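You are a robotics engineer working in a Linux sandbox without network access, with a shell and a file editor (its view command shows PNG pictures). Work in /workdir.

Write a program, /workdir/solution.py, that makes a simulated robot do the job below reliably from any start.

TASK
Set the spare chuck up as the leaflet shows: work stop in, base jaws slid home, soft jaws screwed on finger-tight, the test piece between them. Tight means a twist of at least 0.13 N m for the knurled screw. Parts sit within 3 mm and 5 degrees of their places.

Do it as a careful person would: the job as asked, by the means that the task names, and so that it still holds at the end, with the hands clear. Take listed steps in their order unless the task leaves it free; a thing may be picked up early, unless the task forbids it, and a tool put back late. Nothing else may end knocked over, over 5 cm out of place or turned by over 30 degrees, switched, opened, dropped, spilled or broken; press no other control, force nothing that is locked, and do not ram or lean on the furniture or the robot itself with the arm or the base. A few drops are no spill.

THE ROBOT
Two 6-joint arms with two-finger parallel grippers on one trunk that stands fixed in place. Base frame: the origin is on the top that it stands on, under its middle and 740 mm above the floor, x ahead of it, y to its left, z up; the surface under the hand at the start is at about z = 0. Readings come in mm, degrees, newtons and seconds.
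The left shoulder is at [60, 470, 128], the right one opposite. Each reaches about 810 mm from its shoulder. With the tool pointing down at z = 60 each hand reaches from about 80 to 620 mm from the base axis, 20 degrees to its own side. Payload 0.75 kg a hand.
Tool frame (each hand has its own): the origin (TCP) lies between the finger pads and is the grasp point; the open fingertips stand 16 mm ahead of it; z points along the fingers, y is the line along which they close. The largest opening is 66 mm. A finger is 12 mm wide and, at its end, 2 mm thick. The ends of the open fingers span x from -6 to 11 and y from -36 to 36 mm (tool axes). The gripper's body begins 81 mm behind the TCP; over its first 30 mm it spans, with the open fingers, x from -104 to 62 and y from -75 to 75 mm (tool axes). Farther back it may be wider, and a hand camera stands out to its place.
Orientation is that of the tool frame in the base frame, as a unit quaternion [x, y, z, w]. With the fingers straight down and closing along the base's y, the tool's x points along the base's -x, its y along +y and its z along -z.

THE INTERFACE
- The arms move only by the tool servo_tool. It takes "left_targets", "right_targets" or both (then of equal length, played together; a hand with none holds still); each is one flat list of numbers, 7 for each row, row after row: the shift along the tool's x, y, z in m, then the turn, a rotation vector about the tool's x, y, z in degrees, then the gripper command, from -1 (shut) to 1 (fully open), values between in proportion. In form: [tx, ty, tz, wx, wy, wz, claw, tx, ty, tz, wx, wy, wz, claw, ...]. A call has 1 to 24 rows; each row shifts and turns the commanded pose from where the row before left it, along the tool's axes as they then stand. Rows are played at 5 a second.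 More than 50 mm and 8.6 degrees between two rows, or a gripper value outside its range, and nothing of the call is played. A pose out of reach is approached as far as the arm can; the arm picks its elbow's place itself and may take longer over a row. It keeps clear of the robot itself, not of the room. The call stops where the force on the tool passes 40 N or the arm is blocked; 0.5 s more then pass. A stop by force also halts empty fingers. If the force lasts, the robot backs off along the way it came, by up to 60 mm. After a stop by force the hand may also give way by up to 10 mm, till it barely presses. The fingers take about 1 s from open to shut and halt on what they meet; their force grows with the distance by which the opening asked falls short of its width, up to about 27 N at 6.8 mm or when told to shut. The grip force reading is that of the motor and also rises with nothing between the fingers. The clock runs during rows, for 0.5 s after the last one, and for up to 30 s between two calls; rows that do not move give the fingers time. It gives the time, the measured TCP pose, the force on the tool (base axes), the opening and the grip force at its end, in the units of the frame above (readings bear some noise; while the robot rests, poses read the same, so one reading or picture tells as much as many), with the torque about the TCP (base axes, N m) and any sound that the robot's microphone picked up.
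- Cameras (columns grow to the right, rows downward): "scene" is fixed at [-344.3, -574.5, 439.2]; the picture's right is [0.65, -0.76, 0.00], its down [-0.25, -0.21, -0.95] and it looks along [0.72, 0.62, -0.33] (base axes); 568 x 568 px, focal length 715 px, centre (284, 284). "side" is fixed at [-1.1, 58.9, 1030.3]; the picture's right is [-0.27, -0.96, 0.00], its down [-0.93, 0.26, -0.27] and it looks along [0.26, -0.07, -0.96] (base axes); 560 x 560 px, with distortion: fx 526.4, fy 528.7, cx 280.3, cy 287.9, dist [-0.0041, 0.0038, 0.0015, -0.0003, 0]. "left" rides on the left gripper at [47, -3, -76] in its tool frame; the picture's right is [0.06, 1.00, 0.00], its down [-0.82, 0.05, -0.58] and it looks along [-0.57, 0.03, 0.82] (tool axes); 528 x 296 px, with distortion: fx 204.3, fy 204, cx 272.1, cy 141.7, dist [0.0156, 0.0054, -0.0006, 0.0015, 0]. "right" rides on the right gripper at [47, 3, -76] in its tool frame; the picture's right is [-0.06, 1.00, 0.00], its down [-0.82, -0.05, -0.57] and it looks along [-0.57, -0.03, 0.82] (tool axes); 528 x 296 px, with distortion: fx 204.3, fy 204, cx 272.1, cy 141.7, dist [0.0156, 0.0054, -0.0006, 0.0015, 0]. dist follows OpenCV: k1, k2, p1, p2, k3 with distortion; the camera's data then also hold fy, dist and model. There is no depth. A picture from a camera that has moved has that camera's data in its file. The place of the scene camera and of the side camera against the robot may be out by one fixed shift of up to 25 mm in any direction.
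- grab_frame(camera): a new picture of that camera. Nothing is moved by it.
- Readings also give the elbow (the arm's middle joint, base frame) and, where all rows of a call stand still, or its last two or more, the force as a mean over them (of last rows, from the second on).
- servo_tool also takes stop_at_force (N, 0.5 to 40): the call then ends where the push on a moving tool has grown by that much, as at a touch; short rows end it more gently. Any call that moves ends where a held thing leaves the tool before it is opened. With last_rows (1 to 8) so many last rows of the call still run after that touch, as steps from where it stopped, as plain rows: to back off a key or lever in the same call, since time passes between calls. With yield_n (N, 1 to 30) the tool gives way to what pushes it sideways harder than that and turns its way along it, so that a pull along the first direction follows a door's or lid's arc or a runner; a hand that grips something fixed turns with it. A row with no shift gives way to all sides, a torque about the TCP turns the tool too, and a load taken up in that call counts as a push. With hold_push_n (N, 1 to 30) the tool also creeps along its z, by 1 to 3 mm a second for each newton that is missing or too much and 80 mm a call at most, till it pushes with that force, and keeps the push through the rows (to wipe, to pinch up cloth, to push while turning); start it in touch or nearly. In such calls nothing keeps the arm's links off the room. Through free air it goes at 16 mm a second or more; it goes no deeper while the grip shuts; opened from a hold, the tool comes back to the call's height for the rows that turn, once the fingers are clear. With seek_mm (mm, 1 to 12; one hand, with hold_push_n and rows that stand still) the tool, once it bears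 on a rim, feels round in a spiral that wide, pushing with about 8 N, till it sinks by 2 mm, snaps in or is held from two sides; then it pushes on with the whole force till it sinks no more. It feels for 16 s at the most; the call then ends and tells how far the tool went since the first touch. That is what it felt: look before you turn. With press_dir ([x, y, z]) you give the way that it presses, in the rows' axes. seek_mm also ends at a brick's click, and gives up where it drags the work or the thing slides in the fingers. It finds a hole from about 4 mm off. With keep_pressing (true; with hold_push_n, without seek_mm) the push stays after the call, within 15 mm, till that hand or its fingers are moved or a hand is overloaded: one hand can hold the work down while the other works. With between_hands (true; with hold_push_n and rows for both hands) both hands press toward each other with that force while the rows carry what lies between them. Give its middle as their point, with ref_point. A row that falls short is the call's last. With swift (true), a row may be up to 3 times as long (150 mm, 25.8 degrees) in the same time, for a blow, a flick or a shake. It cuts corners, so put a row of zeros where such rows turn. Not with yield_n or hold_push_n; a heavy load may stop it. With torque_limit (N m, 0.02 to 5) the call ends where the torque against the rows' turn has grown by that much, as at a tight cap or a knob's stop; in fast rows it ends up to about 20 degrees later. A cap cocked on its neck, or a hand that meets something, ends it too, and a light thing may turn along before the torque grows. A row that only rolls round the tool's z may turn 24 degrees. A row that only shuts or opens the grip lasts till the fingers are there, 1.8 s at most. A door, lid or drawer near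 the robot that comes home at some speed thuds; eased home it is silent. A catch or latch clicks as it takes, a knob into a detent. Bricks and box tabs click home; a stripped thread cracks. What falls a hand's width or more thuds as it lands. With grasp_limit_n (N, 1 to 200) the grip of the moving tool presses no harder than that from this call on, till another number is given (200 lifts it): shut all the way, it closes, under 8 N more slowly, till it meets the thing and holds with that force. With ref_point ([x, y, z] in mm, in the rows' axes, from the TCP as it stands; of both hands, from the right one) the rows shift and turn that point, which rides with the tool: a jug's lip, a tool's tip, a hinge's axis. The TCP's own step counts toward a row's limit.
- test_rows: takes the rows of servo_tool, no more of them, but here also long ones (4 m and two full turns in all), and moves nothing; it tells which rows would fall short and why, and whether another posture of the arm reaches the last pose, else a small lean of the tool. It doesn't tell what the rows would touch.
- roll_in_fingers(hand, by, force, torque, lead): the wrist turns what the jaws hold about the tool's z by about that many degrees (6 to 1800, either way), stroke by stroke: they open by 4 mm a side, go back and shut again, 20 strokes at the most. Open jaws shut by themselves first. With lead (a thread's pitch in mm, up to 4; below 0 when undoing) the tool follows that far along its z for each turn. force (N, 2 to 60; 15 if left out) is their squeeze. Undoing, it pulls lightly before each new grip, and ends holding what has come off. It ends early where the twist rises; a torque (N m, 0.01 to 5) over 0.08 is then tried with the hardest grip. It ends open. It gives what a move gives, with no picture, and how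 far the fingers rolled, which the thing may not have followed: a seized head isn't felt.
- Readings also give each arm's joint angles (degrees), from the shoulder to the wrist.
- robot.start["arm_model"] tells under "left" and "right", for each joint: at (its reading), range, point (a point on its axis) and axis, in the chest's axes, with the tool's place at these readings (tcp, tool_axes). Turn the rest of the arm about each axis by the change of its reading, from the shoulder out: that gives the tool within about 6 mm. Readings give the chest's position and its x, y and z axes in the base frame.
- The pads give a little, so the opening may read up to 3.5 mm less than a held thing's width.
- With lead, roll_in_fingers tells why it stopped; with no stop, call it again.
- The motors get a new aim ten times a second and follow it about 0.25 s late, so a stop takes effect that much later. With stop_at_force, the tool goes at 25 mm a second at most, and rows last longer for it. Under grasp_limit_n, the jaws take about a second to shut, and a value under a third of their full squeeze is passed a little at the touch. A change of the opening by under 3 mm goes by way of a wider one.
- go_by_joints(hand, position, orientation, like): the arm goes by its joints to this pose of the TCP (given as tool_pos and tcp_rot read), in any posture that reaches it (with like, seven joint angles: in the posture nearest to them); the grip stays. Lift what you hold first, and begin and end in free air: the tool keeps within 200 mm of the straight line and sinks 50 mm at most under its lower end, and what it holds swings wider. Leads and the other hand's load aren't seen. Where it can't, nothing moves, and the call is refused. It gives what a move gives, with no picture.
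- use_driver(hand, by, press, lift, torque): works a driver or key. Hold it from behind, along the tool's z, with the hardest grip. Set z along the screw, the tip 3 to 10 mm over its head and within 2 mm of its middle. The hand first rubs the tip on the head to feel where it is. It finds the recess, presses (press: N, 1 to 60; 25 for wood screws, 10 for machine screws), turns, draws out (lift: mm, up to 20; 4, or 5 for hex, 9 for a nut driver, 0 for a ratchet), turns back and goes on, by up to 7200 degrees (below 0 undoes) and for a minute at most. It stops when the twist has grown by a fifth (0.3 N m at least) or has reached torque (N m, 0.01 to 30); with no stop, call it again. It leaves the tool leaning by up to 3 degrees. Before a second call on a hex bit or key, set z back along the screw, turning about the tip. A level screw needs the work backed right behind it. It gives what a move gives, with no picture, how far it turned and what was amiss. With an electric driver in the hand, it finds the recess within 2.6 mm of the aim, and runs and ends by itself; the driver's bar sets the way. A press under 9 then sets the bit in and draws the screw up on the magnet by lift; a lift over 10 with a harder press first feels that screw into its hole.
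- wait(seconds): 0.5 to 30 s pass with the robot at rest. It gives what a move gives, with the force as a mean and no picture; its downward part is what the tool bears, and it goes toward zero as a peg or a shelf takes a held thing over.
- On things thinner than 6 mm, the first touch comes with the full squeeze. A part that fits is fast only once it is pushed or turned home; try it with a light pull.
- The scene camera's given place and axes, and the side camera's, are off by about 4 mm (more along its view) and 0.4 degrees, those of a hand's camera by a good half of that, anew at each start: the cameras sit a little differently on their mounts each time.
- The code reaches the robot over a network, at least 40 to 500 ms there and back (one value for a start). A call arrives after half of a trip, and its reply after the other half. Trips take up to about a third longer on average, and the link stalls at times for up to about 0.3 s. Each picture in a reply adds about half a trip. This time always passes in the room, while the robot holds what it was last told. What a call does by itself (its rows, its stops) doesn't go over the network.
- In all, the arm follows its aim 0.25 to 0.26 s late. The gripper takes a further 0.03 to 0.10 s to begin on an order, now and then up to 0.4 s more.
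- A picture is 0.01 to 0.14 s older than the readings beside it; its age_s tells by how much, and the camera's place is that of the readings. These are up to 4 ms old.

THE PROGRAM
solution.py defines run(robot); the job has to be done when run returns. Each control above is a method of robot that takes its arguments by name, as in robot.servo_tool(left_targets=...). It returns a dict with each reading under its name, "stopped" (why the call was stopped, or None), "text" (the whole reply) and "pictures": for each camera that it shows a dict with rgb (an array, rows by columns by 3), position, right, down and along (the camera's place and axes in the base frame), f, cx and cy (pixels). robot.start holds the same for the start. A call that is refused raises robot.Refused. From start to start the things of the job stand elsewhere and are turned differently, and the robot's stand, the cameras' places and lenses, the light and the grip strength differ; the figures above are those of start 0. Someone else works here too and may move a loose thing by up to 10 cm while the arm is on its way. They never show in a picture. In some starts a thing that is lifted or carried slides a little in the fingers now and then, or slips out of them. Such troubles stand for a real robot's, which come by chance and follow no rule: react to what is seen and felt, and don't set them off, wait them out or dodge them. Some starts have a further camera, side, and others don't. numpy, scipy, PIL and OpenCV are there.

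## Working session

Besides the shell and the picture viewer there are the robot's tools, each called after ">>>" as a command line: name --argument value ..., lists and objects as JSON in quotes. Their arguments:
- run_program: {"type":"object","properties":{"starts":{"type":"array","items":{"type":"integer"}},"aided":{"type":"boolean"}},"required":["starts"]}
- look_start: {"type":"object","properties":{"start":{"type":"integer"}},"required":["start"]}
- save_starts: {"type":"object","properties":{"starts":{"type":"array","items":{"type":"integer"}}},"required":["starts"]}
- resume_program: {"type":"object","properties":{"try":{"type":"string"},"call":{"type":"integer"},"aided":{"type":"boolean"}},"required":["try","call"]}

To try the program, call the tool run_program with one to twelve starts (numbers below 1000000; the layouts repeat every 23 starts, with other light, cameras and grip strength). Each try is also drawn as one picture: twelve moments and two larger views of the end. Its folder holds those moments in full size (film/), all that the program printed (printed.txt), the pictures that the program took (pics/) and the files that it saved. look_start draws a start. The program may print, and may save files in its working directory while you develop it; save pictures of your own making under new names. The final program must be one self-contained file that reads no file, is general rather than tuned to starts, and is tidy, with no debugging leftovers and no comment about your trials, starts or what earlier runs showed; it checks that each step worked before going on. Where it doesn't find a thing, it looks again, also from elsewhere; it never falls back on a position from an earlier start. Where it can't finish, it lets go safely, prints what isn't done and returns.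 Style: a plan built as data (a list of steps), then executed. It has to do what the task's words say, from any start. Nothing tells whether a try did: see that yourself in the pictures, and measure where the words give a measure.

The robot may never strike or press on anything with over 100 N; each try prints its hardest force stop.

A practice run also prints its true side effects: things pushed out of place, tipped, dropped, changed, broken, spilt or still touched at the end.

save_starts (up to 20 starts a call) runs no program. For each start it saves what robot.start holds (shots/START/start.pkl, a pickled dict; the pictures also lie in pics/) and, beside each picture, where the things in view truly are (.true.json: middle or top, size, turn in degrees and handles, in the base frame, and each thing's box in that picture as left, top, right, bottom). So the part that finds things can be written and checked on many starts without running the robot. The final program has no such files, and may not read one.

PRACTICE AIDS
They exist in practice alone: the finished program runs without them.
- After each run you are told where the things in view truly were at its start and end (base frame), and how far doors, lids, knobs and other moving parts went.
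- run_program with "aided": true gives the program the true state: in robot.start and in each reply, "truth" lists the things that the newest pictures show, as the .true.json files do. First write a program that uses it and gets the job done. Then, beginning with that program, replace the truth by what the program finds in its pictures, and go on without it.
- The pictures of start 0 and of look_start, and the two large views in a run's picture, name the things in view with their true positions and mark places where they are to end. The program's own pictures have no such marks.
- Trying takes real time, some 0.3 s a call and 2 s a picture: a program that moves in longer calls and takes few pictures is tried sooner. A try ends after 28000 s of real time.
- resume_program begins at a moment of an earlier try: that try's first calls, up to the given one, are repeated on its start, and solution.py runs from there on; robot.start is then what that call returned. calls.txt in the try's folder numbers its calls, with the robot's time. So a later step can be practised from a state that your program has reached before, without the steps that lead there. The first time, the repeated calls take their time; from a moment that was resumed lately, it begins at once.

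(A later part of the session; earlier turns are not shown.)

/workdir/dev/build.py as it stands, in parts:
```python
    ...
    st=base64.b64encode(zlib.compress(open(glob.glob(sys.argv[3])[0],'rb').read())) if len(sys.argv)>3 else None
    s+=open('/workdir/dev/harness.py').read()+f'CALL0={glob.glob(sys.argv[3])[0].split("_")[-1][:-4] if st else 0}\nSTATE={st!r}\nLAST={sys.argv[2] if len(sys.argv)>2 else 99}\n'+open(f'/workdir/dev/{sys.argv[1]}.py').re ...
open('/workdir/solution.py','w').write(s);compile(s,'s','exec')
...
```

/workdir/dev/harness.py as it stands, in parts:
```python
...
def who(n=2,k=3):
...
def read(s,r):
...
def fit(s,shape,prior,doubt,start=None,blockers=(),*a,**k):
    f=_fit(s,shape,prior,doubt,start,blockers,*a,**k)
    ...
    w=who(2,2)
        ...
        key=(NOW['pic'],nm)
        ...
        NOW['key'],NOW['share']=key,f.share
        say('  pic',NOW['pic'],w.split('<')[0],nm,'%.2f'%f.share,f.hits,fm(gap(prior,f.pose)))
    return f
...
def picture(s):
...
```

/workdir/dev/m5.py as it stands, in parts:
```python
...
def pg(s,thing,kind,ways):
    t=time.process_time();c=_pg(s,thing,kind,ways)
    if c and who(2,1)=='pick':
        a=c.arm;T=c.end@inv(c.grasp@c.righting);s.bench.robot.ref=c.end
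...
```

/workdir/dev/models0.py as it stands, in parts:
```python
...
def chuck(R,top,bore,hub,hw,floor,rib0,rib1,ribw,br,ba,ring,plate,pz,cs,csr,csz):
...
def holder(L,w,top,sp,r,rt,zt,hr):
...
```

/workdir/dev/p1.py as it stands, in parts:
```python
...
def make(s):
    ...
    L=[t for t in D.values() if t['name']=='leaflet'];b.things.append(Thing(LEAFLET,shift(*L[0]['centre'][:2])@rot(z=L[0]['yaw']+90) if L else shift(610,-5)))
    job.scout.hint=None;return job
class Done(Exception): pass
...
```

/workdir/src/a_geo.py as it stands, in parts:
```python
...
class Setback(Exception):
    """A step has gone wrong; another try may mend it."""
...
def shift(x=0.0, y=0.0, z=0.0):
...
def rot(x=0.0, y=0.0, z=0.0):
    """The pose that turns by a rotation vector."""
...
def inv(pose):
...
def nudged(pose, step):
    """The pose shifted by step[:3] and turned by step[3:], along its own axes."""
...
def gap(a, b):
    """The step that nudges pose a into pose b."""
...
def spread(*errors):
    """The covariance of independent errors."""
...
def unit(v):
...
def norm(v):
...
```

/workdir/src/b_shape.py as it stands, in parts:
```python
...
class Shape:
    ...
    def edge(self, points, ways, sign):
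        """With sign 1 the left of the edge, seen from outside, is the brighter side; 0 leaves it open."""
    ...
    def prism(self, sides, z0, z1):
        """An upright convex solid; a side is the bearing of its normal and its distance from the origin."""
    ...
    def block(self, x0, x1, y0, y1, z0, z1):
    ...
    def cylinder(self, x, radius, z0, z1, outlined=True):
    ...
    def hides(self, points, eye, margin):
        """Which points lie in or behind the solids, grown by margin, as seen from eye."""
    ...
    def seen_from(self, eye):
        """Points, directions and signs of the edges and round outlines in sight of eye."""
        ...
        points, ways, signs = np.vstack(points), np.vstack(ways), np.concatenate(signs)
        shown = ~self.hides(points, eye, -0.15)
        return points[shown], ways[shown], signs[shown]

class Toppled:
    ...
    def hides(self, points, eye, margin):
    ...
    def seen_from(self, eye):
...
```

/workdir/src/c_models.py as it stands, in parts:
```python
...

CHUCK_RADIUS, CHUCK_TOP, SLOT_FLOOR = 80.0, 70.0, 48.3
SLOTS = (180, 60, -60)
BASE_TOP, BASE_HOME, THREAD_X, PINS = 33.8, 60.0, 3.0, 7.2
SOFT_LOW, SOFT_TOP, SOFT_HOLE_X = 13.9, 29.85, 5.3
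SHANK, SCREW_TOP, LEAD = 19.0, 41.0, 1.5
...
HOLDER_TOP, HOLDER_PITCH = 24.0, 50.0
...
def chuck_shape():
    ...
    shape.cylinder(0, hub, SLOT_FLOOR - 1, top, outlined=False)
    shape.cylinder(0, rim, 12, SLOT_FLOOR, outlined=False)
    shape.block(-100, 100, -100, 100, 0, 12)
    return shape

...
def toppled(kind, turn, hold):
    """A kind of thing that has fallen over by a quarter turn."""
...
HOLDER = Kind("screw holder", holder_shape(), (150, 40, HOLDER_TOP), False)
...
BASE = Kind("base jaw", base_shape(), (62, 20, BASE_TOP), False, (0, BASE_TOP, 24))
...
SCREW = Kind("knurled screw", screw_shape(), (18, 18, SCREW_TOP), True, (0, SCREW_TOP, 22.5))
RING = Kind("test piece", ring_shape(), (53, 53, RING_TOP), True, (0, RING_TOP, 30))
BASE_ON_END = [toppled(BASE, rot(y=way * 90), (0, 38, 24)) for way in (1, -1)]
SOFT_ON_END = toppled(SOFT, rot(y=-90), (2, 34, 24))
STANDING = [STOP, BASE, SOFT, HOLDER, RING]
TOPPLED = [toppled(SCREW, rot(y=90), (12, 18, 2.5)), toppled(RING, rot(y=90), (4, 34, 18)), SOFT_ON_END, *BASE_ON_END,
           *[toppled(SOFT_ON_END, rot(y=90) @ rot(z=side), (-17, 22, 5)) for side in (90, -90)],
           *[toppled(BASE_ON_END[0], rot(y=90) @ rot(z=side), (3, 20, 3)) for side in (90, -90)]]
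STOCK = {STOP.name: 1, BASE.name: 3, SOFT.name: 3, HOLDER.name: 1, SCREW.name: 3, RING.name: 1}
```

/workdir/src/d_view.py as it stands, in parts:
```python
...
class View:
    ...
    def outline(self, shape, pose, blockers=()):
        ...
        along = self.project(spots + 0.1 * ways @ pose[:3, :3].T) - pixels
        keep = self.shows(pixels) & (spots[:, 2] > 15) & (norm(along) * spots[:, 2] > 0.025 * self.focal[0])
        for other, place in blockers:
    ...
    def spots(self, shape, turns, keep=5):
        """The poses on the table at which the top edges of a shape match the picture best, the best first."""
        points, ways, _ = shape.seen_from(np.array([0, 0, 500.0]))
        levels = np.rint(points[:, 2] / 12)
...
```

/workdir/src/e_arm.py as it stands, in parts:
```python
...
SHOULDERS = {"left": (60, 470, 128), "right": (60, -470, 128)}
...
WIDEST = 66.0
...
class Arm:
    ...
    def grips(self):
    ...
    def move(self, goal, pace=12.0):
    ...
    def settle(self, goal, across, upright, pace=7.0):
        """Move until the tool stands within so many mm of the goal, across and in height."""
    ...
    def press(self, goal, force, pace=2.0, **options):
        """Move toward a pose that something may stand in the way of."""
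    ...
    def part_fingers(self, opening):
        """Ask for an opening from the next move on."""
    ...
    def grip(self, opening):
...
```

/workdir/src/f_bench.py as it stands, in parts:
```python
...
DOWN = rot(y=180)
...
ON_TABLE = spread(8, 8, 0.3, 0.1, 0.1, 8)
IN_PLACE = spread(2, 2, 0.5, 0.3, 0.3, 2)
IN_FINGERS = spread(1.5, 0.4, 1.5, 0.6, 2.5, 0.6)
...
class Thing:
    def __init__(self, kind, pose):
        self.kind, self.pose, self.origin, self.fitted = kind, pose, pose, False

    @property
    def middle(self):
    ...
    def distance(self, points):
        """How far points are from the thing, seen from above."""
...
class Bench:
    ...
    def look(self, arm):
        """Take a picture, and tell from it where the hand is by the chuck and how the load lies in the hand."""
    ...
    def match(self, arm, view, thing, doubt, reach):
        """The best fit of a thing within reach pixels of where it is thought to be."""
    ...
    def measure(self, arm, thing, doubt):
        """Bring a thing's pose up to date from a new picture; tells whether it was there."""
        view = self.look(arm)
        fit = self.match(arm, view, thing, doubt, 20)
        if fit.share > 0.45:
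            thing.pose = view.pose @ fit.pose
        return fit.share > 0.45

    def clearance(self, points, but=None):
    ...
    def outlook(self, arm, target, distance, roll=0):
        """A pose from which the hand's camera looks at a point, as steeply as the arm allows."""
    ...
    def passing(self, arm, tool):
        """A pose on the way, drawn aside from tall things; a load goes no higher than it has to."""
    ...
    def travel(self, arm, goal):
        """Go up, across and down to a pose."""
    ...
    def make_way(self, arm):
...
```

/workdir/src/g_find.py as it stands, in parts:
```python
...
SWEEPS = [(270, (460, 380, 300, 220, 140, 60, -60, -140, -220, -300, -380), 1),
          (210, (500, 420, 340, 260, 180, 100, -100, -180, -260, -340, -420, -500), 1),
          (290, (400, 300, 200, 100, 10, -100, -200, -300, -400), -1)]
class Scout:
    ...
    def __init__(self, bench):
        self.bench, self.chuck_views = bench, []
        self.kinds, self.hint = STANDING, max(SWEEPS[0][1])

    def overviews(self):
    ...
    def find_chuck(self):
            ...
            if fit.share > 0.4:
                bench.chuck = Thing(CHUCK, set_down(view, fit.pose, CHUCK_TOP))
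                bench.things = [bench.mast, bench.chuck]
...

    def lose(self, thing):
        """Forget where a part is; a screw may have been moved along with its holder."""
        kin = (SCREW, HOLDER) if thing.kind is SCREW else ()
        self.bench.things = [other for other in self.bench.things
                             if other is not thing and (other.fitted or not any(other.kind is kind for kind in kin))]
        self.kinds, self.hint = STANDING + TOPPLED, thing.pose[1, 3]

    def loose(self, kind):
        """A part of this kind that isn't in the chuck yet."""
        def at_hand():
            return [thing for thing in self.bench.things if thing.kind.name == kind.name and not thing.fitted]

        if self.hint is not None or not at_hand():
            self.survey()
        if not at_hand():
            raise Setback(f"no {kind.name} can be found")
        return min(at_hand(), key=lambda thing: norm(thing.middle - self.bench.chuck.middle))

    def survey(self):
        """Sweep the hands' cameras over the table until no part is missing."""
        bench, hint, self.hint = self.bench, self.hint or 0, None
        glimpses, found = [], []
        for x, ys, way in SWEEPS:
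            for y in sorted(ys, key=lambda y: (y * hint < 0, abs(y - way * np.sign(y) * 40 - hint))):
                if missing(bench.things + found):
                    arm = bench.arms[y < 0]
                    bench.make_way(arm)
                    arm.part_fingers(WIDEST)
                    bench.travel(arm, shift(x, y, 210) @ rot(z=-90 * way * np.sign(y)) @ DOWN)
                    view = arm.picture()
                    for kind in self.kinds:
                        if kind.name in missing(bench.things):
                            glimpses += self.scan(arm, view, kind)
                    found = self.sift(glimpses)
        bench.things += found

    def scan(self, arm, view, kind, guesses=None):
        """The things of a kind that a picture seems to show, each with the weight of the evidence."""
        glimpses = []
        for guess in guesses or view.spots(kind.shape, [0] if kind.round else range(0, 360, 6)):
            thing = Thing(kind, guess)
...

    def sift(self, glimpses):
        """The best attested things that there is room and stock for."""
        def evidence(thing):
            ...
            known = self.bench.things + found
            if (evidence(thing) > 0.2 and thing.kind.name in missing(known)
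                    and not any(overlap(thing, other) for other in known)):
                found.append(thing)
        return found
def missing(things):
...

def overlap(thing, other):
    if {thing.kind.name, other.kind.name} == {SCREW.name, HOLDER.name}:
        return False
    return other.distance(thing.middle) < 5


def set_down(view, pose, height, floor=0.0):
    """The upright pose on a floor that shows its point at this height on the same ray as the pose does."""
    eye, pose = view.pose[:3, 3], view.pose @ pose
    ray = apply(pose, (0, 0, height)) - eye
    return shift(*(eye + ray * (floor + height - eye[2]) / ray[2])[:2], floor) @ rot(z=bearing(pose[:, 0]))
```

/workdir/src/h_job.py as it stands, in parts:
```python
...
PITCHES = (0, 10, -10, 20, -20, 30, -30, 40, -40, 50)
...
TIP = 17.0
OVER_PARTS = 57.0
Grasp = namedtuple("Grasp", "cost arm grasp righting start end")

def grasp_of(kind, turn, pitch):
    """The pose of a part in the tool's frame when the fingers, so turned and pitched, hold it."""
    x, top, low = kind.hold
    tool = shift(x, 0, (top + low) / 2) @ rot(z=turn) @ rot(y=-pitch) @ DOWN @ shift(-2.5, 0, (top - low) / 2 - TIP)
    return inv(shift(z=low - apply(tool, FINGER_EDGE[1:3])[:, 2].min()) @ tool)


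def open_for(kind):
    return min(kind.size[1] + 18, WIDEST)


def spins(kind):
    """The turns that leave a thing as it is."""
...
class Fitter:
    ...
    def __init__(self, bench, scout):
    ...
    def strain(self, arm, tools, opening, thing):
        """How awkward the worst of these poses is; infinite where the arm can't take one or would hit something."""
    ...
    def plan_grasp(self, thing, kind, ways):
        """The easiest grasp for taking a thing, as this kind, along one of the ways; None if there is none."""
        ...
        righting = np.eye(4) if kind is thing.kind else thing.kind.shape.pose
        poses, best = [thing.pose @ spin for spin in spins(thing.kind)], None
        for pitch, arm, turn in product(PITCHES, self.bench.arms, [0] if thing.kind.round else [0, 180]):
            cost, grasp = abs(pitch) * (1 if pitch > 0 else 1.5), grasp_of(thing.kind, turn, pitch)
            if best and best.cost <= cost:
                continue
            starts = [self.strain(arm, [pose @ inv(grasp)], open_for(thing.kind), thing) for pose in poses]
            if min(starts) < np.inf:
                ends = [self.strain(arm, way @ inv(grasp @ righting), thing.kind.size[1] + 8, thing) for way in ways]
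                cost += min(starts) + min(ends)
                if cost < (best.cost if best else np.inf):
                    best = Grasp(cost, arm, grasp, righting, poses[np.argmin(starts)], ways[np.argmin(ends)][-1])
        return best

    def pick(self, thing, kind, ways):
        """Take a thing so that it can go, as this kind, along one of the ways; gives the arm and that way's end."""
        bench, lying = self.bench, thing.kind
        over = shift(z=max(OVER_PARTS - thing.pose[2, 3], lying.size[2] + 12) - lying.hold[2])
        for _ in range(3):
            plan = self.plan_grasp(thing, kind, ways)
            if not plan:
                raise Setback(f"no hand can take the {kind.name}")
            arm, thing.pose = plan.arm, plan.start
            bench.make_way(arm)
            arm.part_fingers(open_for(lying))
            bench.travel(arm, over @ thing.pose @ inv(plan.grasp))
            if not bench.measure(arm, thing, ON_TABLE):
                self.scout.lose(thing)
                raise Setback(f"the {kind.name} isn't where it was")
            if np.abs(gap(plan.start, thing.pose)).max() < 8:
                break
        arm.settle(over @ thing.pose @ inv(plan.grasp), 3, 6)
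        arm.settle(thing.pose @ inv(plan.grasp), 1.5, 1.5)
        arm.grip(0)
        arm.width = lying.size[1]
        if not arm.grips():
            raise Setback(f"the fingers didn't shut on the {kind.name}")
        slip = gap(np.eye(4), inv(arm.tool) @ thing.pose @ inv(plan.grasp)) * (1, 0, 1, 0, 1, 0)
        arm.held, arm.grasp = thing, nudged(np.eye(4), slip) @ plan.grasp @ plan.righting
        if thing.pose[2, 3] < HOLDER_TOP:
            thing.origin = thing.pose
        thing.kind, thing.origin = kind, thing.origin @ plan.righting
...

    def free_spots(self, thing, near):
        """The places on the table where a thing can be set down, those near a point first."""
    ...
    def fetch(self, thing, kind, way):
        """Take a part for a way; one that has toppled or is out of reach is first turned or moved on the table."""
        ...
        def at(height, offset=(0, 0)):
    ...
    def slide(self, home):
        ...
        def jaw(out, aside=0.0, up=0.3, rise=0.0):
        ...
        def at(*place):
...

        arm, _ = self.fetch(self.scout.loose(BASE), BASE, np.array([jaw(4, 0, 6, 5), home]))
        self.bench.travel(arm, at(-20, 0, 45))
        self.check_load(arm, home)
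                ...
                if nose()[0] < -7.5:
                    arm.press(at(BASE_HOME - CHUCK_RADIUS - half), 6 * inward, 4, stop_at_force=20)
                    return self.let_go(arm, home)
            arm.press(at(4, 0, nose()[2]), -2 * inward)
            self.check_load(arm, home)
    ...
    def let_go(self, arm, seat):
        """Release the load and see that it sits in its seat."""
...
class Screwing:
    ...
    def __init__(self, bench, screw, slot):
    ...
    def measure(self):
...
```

View /workdir/v/a.png

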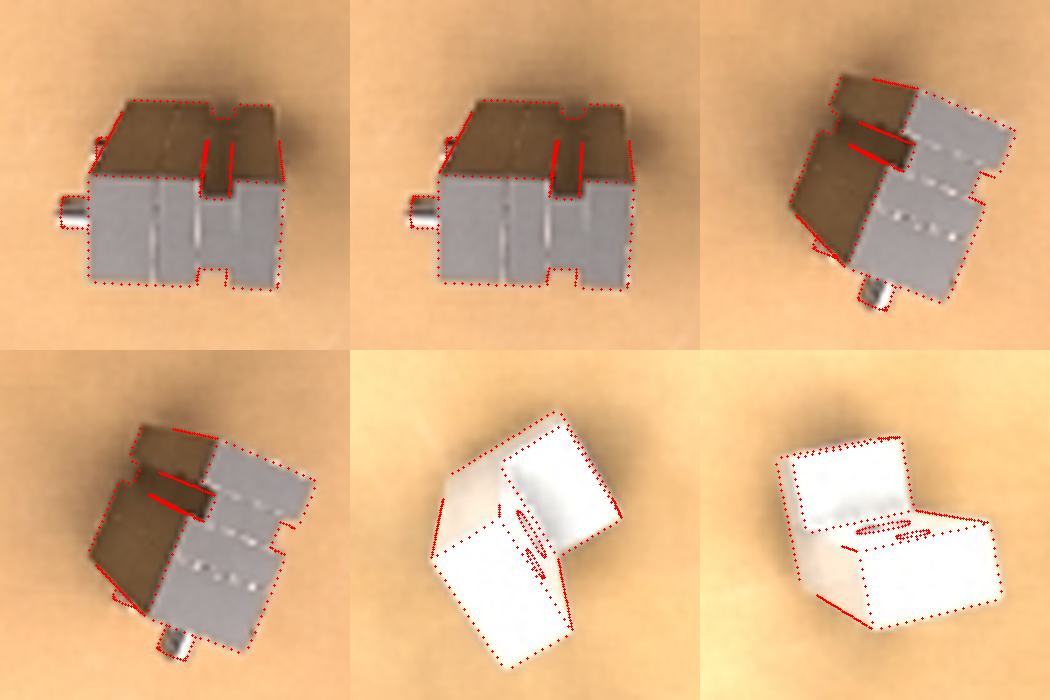

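```bash
cd /workdir && python3 - <<'E'
import sys;sys.path.insert(0,'dev');from ed import sub
sub('b','''        shown = ~self.hides(points, eye, -0.15)
''','''        shown = ~self.hides(points, eye, -0.15) & (np.abs((ways * unit(eye - points)).sum(1)) < 0.97)
''')
sub('d',''' & (spots[:, 2] > 15) & (norm(along) * spots[:, 2] > 0.025 * self.focal[0])''',''' & (spots[:, 2] > 15)''',
'''shape.seen_from(np.array([0, 0, 500.0]))''','''shape.seen_from(np.array([0, 0, 400.0]))''')
sub('c','''BASE_ON_END = [toppled(BASE, rot(y=way * 90), (0, 38, 24)) for way in (1, -1)]
''','''BASE_ON_END = toppled(BASE, rot(y=90), (0, 38, 24))
''','''SOFT_ON_END, *BASE_ON_END,
           *[toppled(SOFT_ON_END, rot(y=90) @ rot(z=side), (-17, 22, 5)) for side in (90, -90)],
           *[toppled(BASE_ON_END[0], rot(y=90) @ rot(z=side), (3, 20, 3)) for side in (90, -90)]]
''','''
           BASE_ON_END, toppled(BASE_ON_END, rot(y=90) @ rot(z=90), (3, 20, 3)),
           SOFT_ON_END, *[toppled(SOFT_ON_END, rot(y=90) @ rot(z=side), (-17, 22, 5)) for side in (90, -90)]]
''','(4, 34, 18)), \n','(4, 34, 18)),\n','''CHUCK_RADIUS, CHUCK_TOP, SLOT_FLOOR = 80.0, 70.0, 48.3
''','''CHUCK_RADIUS, CHUCK_TOP, SLOT_FLOOR = 80.0, 70.0, 48.3
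PLATE_HALF, PLATE_TOP = 100.0, 12.0
''','''    shape.cylinder(0, rim, 12, SLOT_FLOOR, outlined=False)
    shape.block(-100, 100, -100, 100, 0, 12)
''','''    shape.cylinder(0, rim, PLATE_TOP, SLOT_FLOOR, outlined=False)
    shape.prism([(side, PLATE_HALF) for side in range(0, 360, 90)], 0, PLATE_TOP)
''')
sub('f','''IN_PLACE = spread''','''LEANING = spread(8, 8, 4, 10, 10, 8)
IN_PLACE = spread''','''    def __init__(self, kind, pose):
        self.kind, self.pose, self.origin, self.fitted = kind, pose, pose, False
''','''    def __init__(self, kind, pose, doubt=ON_TABLE):
        self.kind, self.pose, self.doubt = kind, pose, doubt
        self.origin, self.fitted = pose, False
''','''        """Bring a thing's pose up to date from a new picture; tells whether it was there."""
        view = self.look(arm)
        fit = self.match(arm, view, thing, doubt, 20)
        if fit.share > 0.45:
            thing.pose = view.pose @ fit.pose
        return fit.share > 0.45
''','''        """Bring a thing's pose up to date from a new picture or two; tells whether it was there."""
        for back in (0, 15):
            if back:
                arm.move(shift(z=back) @ arm.tool)
            view = self.look(arm)
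            fit = self.match(arm, view, thing, doubt, 20)
            if fit.share > 0.45:
                thing.pose = view.pose @ fit.pose
                return True
        return False

    def off_plate(self, pose):
        """How far outside the chuck's plate a pose is."""
        return np.abs((inv(self.chuck.pose) @ pose)[:2, 3]).max() - PLATE_HALF
''')
s=open('src/g_find.py').read()
a=s.index('    def lose(self, thing):');b=s.index('    def sift(')
sub('g','''        self.kinds, self.hint = STANDING, max(SWEEPS[0][1])
''','''        self.kinds, self.lost = STANDING, None
''',s[a:b],'''    def lose(self, thing):
        """Forget where a part is; a screw may have been moved along with its holder."""
        kin = (SCREW, HOLDER) if thing.kind is SCREW else ()
        self.bench.things = [other for other in self.bench.things
                             if other is not thing and (other.fitted or other.kind not in kin)]
        self.kinds, self.lost = STANDING + TOPPLED, thing

    def loose(self, kind):
        """A part of this kind that isn't in the chuck yet."""
        def at_hand():
            return [thing for thing in self.bench.things if thing.kind.name == kind.name and not thing.fitted]

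        if self.lost or not at_hand():
            self.survey()
        if not at_hand():
            raise Setback(f"no {kind.name} can be found")
        return min(at_hand(), key=lambda thing: norm(thing.middle - self.bench.chuck.middle))

    def lookouts(self):
        """Arms and poses to look from: first at the place where a part was lost, then all over the table."""
        bench, first = self.bench, max(SWEEPS[0][1])
        if self.lost:
            spot, first = self.lost.middle * (1, 1, 0), self.lost.middle[1]
            arm = min(bench.arms, key=lambda arm: norm(spot - SHOULDERS[arm.side]))
            for roll in (0, 70, -70):
                yield arm, bench.outlook(arm, spot, 250, roll)
        for x, ys, way in SWEEPS:
            for y in sorted(ys, key=lambda y: (y * first < 0, abs(y - way * np.sign(y) * 40 - first))):
                yield bench.arms[y < 0], shift(x, y, 210) @ rot(z=-90 * way * np.sign(y)) @ DOWN

    def survey(self):
        """Take pictures with the hands' cameras until no part is missing."""
        bench, glimpses, found = self.bench, [], []
        for arm, tool in self.lookouts():
            if not missing(bench.things + found):
                break
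            bench.make_way(arm)
            arm.part_fingers(WIDEST)
            bench.travel(arm, bench.passing(arm, tool))
            view = arm.picture()
            glimpses += self.scan(arm, view, self.guesses(view))
            found = self.sift(glimpses)
        bench.things += found
        self.lost = None

    def guesses(self, view):
        """Missing things that a picture hints at; one that has fallen may lie on the plate or lean on its edge."""
        bench, fallen = self.bench, self.kinds is not STANDING
        if self.lost and self.lost.pose[2, 3] > HOLDER_TOP:
            yield Thing(self.lost.kind, self.lost.pose, LEANING)
        for kind in self.kinds:
            if kind.name in missing(bench.things):
                spots = view.spots(kind.shape, [0] if kind.round else range(0, 360, 6))
                for spot, floor in product(spots, (0, PLATE_TOP) if fallen else (0,)):
                    pose = set_down(view, spot, kind.size[2], floor)
                    thing = Thing(kind, pose, LEANING if fallen and bench.off_plate(pose) < 30 else ON_TABLE)
                    if (bench.off_plate(pose) < 0) == (floor > 0) and not overlap(thing, bench.things):
                        yield thing

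    def scan(self, arm, view, guesses):
        """The guesses that a picture bears out, each with the weight of the evidence."""
        glimpses = []
        for thing in guesses:
            fit = self.bench.match(arm, view, thing, thing.doubt, 0)
            whole = len(thing.kind.shape.seen_from(inv(fit.pose)[:3, 3])[0])
            weight = min(fit.share, fit.hits / (0.9 * whole + 1), fit.weakest + 0.17) - 0.42
            floor, thing.pose = thing.pose[2, 3], view.pose @ fit.pose
            if thing.doubt is ON_TABLE:
                thing.pose = set_down(view, thing.pose, thing.kind.size[2], floor)
            if weight > 0:
                glimpses.append((weight, thing))
            if thing.kind is HOLDER and fit.share > 0.5:
                holes = [thing.pose @ shift(k * HOLDER_PITCH, 0, HOLDER_TOP - SHANK) for k in (-1, 0, 1)]
                glimpses += self.scan(arm, view, [Thing(SCREW, hole) for hole in holes])
        return glimpses

''','''            if (evidence(thing) > 0.2 and thing.kind.name in missing(known)
                    and not any(overlap(thing, other) for other in known)):
''','''            if evidence(thing) > 0.2 and thing.kind.name in missing(known) and not overlap(thing, known):
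''','''def overlap(thing, other):
    if {thing.kind.name, other.kind.name} == {SCREW.name, HOLDER.name}:
        return False
    return other.distance(thing.middle) < 5
''','''def overlap(thing, others):
    """Whether a thing's middle would be inside one of the others, where it doesn't belong."""
    in_seat = thing.kind is SCREW or thing.pose[2, 3] > HOLDER_TOP
    return any(other.distance(thing.middle) < 5 for other in others if other.kind is thing.kind or not in_seat)
''','''    eye, pose = view.pose[:3, 3], view.pose @ pose
''','''    eye = view.pose[:3, 3]
''','set_down(view, fit.pose, CHUCK_TOP)','set_down(view, view.pose @ fit.pose, CHUCK_TOP)')
s=open('src/h_job.py').read()
a=s.index('        poses, best = [thing.pose @ spin');b=s.index('    def free_spots(')
sub('h','"cost arm grasp righting start end"','"cost arm grasp width righting start end"',
'''    tool = shift(x, 0, (top + low) / 2) @ rot(z=turn) @ rot(y=-pitch) @ DOWN @ shift(-2.5, 0, (top - low) / 2 - TIP)
''','''    pads = shift(0 if turn % 180 else x, 0, (top + low) / 2) @ rot(z=turn) @ rot(y=-pitch)
    tool = pads @ DOWN @ shift(-2.5, 0, (top - low) / 2 - TIP)
''','''def open_for(kind):
    return min(kind.size[1] + 18, WIDEST)
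''','''def open_for(width):
    return min(width + 18, WIDEST)
''',s[a:b],'''        poses, best = [thing.pose @ spin for spin in spins(thing.kind)], None
        by_ends = kind is thing.kind and kind.righted and kind.righted.round
        sides = range(0, 360, 360 if thing.kind.round else 90 if by_ends else 180)
        for pitch, arm, turn in product(PITCHES, self.bench.arms, sides):
            cost = abs(pitch) * (1 if pitch > 0 else 1.5) + turn % 180 / 3
            if best and best.cost <= cost:
                continue
            grasp, width = grasp_of(thing.kind, turn, pitch), thing.kind.size[turn % 180 == 0]
            starts = [self.strain(arm, [pose @ inv(grasp)], open_for(width), thing) for pose in poses]
            if min(starts) < np.inf:
                ends = [self.strain(arm, way @ inv(grasp @ righting), width + 8, thing) for way in ways]
                cost += min(starts) + min(ends)
                if cost < (best.cost if best else np.inf):
                    best = Grasp(cost, arm, grasp, width, righting, poses[np.argmin(starts)], ways[np.argmin(ends)][-1])
        return best

    def take(self, thing, kind, ways):
        """Grip a thing so that it can go, as this kind, along one of the ways; gives the arm and that way's end."""
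        bench, lying = self.bench, thing.kind
        over = shift(z=max(OVER_PARTS - thing.pose[2, 3], lying.size[2] + 12) - lying.hold[2])
        for _ in range(3):
            plan = self.plan_grasp(thing, kind, ways)
            if not plan:
                raise Setback(f"no hand can take the {kind.name}")
            arm, thing.pose = plan.arm, plan.start
            bench.make_way(arm)
            arm.part_fingers(open_for(plan.width))
            bench.travel(arm, over @ thing.pose @ inv(plan.grasp))
            if not bench.measure(arm, thing, thing.doubt):
                self.scout.lose(thing)
                raise Setback(f"the {kind.name} isn't where it was")
            if np.abs(gap(plan.start, thing.pose)).max() < 8:
                break
        arm.settle(over @ thing.pose @ inv(plan.grasp), 3, 6)
        arm.settle(thing.pose @ inv(plan.grasp), 1.5, 1.5)
        arm.grip(0)
        arm.width = plan.width
        if not arm.grips():
            self.scout.lose(thing)
            raise Setback(f"the fingers didn't shut on the {kind.name}")
        slip = gap(np.eye(4), inv(arm.tool) @ thing.pose @ inv(plan.grasp)) * (1, 0, 1, 0, 1, 0)
        arm.held, arm.grasp = thing, nudged(np.eye(4), slip) @ plan.grasp @ plan.righting
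        if thing.pose[2, 3] < HOLDER_TOP:
            thing.origin = thing.pose
        thing.kind, thing.origin, thing.doubt = kind, thing.origin @ plan.righting, ON_TABLE
        return arm, plan.end

    def pick(self, thing, kind, ways):
        arm, end = self.take(thing, kind, ways)
        arm.move(shift(z=24) @ arm.tool, 7)
        return arm, end

''','''        arm, _ = self.fetch(self.scout.loose(BASE), BASE, np.array([jaw(4, 0, 6, 5), home]))
''','''        def push_home():
            arm.press(at(BASE_HOME - CHUCK_RADIUS - half), 6 * inward, 4, stop_at_force=20)
            return self.let_go(arm, home)

        thing = self.scout.loose(BASE)
        if (np.abs(gap(home, thing.pose)) < (45, 3, 4, 5, 5, 5)).all():
            arm, _ = self.take(thing, BASE, [home[None]])
            return push_home()
        arm, _ = self.fetch(thing, BASE, np.array([jaw(4, 0, 6, 5), home]))
''','''                    arm.press(at(BASE_HOME - CHUCK_RADIUS - half), 6 * inward, 4, stop_at_force=20)
                    return self.let_go(arm, home)
            arm.press(at(4''','''                    return push_home()
            arm.press(at(4''')
sub('dev/harness.py',"who(2,1)=='pick'","who(2,1)=='take'","'%.2f'%f.share,f.hits","'%.2f/%.2f'%(f.share,f.weakest),f.hits")
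sub('dev/p1.py','job.scout.hint=None;','')
E
cat dev/s3.py; grep -n "measure knurled" runs/020_start22/trace.txt | sed -n 6,7p; python3 dev/ov.py 020s22 5 3 62:a45 63:a45 62:a45r
```

```text
# offline replay of the survey on run 016
import sys;sys.argv=sys.argv[:1]
exec(open('/workdir/dev/s1.py').read().split('def job')[0])
import io
def state(run,n):
    class U(pickle.Unpickler):
        def persistent_load(s,k): return None if k=='robot' else globals()[k]
    return U(open(glob.glob(f'{run}/state_{n}_*')[0],'rb')).load()
def job(run):
    V=views(run);T=truth(V);b=state(run,0)[0];S=Scout(b);G=[];t0=time.time()
    for i in range(6,15):
        v=V[i];arm=b.arms[v.side=='right'];arm.joints=v.joints
        for k in STANDING: G+=S.scan(arm,v,k)
        F=S.sift(G)
        if not missing(F): break
    o=[]
    for t in F:
        d=min([gap(p,t.pose) for n,p in T if n==t.kind.name],key=lambda g:norm(g[:3]))
        o.append('%s %.2f e%.0f%s'%(t.kind.name[:3],sum(w for w,x in G if x.kind is t.kind and norm(x.middle-t.middle)<8),norm(d[:3]),'/%.0f'%d[5] if t.kind in(BASE,SOFT) else ''))
    return f'{run[-2:]} pics {i} {time.time()-t0:.0f}s {missing(F)} '+'; '.join(sorted(o))
if __name__=='__main__':
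    from multiprocessing import Pool
    print('\n'.join(Pool(2).map(job,sorted(glob.glob('/workdir/runs/016_*')))))
309:487   pic 62 measure knurled screw 0.70 141 [0.8 -0.0 0.3 0.0 -0.0 -2.7]
328:512   pic 64 measure knurled screw 0.95 147 [0.2 0.3 0.0 0.0 -0.0 -0.0]Traceback (most recent call last):
  File "<stdin>", line 220, in <module>
  File "/workdir/dev/ed.py", line 4, in sub
    assert s.count(a)==1,(p,a,s.count(a));s=s.replace(a,b)
           ^^^^^^^^^^^^^
AssertionError: ('dev/harness.py', "who(2,1)=='pick'", 0)
```

View /workdir/v/a.png

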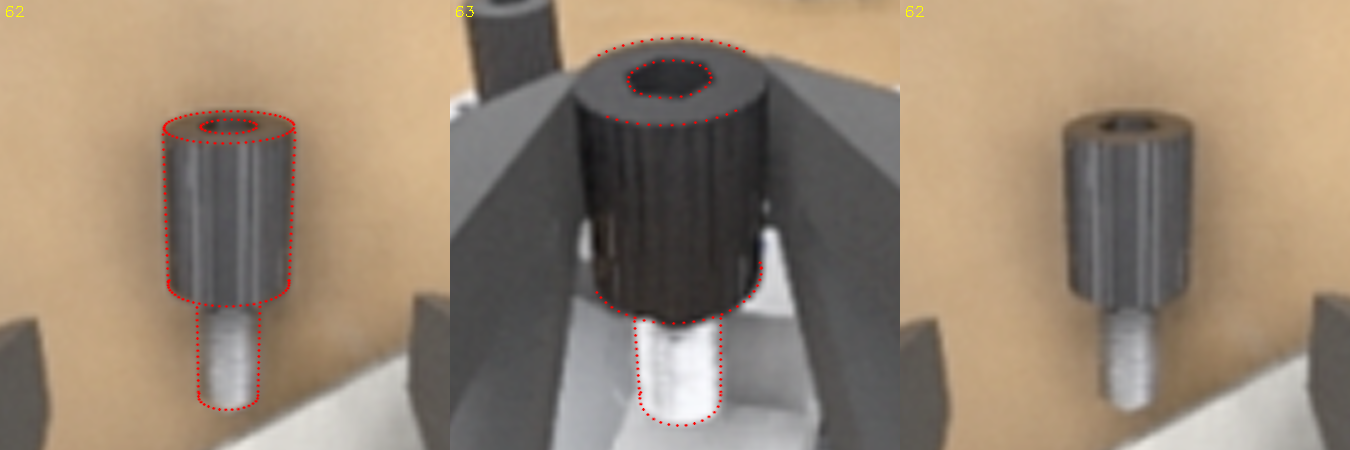

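```bash
cd /workdir && grep -n "who(2,1)" dev/harness.py; grep -n "f.share,f.hits\|f.weakest" dev/harness.py; grep -c "scout.hint" dev/p1.py; grep -n "def take\|def lookouts\|def off_plate\|def push_home\|def guesses" src/*.py; ls -la --time-style=full-iso dev/harness.py src/h_job.py
```

```text
54:        say('  pic',NOW['pic'],w.split('<')[0],nm,'%.2f'%f.share,f.hits,fm(gap(prior,f.pose)))
1
src/e_arm.py:157:    def take_aim(self):
src/f_bench.py:106:    def off_plate(self, pose):
src/g_find.py:99:    def lookouts(self):
src/g_find.py:126:    def guesses(self, view):
src/h_job.py:80:    def take(self, thing, kind, ways):
src/h_job.py:202:        def push_home():
src/h_job.py:330:    def take(self, tool):
-rw-r--r-- 1 agent agent  4359 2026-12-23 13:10:29.197660644 +0000 dev/harness.py
-rw-r--r-- 1 agent agent 17104 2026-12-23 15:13:58.087214731 +0000 src/h_job.py
```

```bash
cd /workdir && sed -n 1,8p dev/harness.py | cut -c1-160; echo ...; sed -n 44,90p dev/harness.py | cut -c1-260; wc dev/harness.py; grep -n "who(2,1)" solution.py | cut -c1-100
```

```text
# ---------------------------------------------------------------- dev harness
import pickle, time, traceback, sys, base64, zlib
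np.set_printoptions(precision=1, suppress=True, linewidth=200)
for _i,_k in enumerate(TOPPLED): globals()['TOPPLED%d'%_i]=_k
EV=[];TXT=[];NOW={'t':0,'pic':-1,'truth':{}}
def say(*a):
...
    f=_fit(s,shape,prior,doubt,start,blockers,*a,**k)
    nm=next((v.name for v in globals().values() if isinstance(v,Kind) and v.shape is shape),'other')
    w=who(2,2)
    if not w.startswith(('find_mount','scan','detect')):
        EV.append(('fit',NOW['pic'],nm,tuple(f),prior,doubt,s.outline(shape,f.pose,blockers)[1].astype(np.float32),s.pose.copy()))
        key=(NOW['pic'],nm)
        if NOW.get('key')==key:
            if f.share<=NOW['share']: return f
            TXT.pop()
        NOW['key'],NOW['share']=key,f.share
        say('  pic',NOW['pic'],w.split('<')[0],nm,'%.2f'%f.share,f.hits,fm(gap(prior,f.pose)))
    return f
View.fit=fit
_run=Arm.run
def _run2(s,path):
    q0=s.joints.copy();_run(s,path);EV.append(('move',s.side,q0,np.array(path),s.aim.copy(),s.joints.copy(),s.held.kind.name if s.held else None))
Arm.run=_run2
_picture=Arm.picture
def picture(s):
    v=_picture(s);EV.append(('view',NOW['pic'],s.side,v.pose.copy(),s.built.mount.copy(),s.opening,s.joints.copy()));return v
Arm.picture=picture
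class P(pickle.Pickler):
    def persistent_id(s,o):
        if isinstance(o,Spy): return 'robot'
        if isinstance(o,(Kind,type)) and not isinstance(o,np.dtype):
            for k,v in globals().items():
                if v is o and k!='_k' and (isinstance(o,Kind) or o.__module__==Arm.__module__): return k
def save_state(spy,name,state):
    import io;b=io.BytesIO()
    for a in spy.bench.arms: a.reply={k:v for k,v in a.reply.items() if k not in('pictures','arm_model')}
    P(b).dump(state);open(f'state_{name}_{spy.n}.bin','wb').write(b.getvalue());say('=== STATE',name,'call',spy.n)
def load_state(spy,blob):
    import io
    class U(pickle.Unpickler):
        def persistent_load(s,k): return spy if k=='robot' else globals()[k]
    return U(io.BytesIO(zlib.decompress(base64.b64decode(blob)))).load()
def dump():
    pickle.dump(EV,open('ev.pkl','wb'));open('trace.txt','w').write('\n'.join(TXT)+'\n')
  81  285 4359 dev/harness.py
1694:    if c and who(2,1)=='pick':
```

```bash
cd /workdir && ls && ls dev src runs | head -150 && wc -l src/*.py
```

```text
dev
pics
runs
shots
solution.py
src
start0
v
dev:
b1.py
base0.py
build.py
chucks.pkl
e1.py
e2.py
e3.py
e4.py
e5.py
e6.py
e7.py
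ed.py
f1.py
f2.py
f3.pkl
f3.py
f4.pkl
f4.py
f5.pkl
f5.py
f6.py
f7.py
f8.py
f9.py
fake.py
g1.py
g2.py
g3.py
g4.py
g5.py
harness.py
kin.py
l1.py
lg.py
lib0.py
m1.py
m2.py
m3.py
m4.py
m5.py
models0.py
mont.py
ov.py
p1.py
r1.py
s1.py
s2.py
s3.py
show.py
tr.py

runs:
003_start0
004_start0
005_start0
006_start0
007_start0
007_start1
007_start2
008_start2
009_start0
010_start0
011_start0
012_start0
013_start0
014_start0
014_start17
014_start20
014_start5
015_start0
016_start1
016_start11
016_start14
016_start19
016_start22
016_start3
016_start4
016_start6
016_start8
016_start9
017_start1
017_start14
017_start17
017_start20
017_start22
017_start4
017_start8
017_start9
018_start14
018_start17
019_start4
019_start8
020_start1
020_start11
020_start13
020_start2
020_start20
020_start22
020_start3
020_start6
020_start8
020_start9
021_start1
021_start4
021_start8

src:
a_geo.py
b_shape.py
c_models.py
d_view.py
e_arm.py
f_bench.py
g_find.py
h_job.py
i_plan.py
   90 src/a_geo.py
  104 src/b_shape.py
  174 src/c_models.py
  177 src/d_view.py
  267 src/e_arm.py
  164 src/f_bench.py
  185 src/g_find.py
  382 src/h_job.py
  107 src/i_plan.py
 1650 total
```

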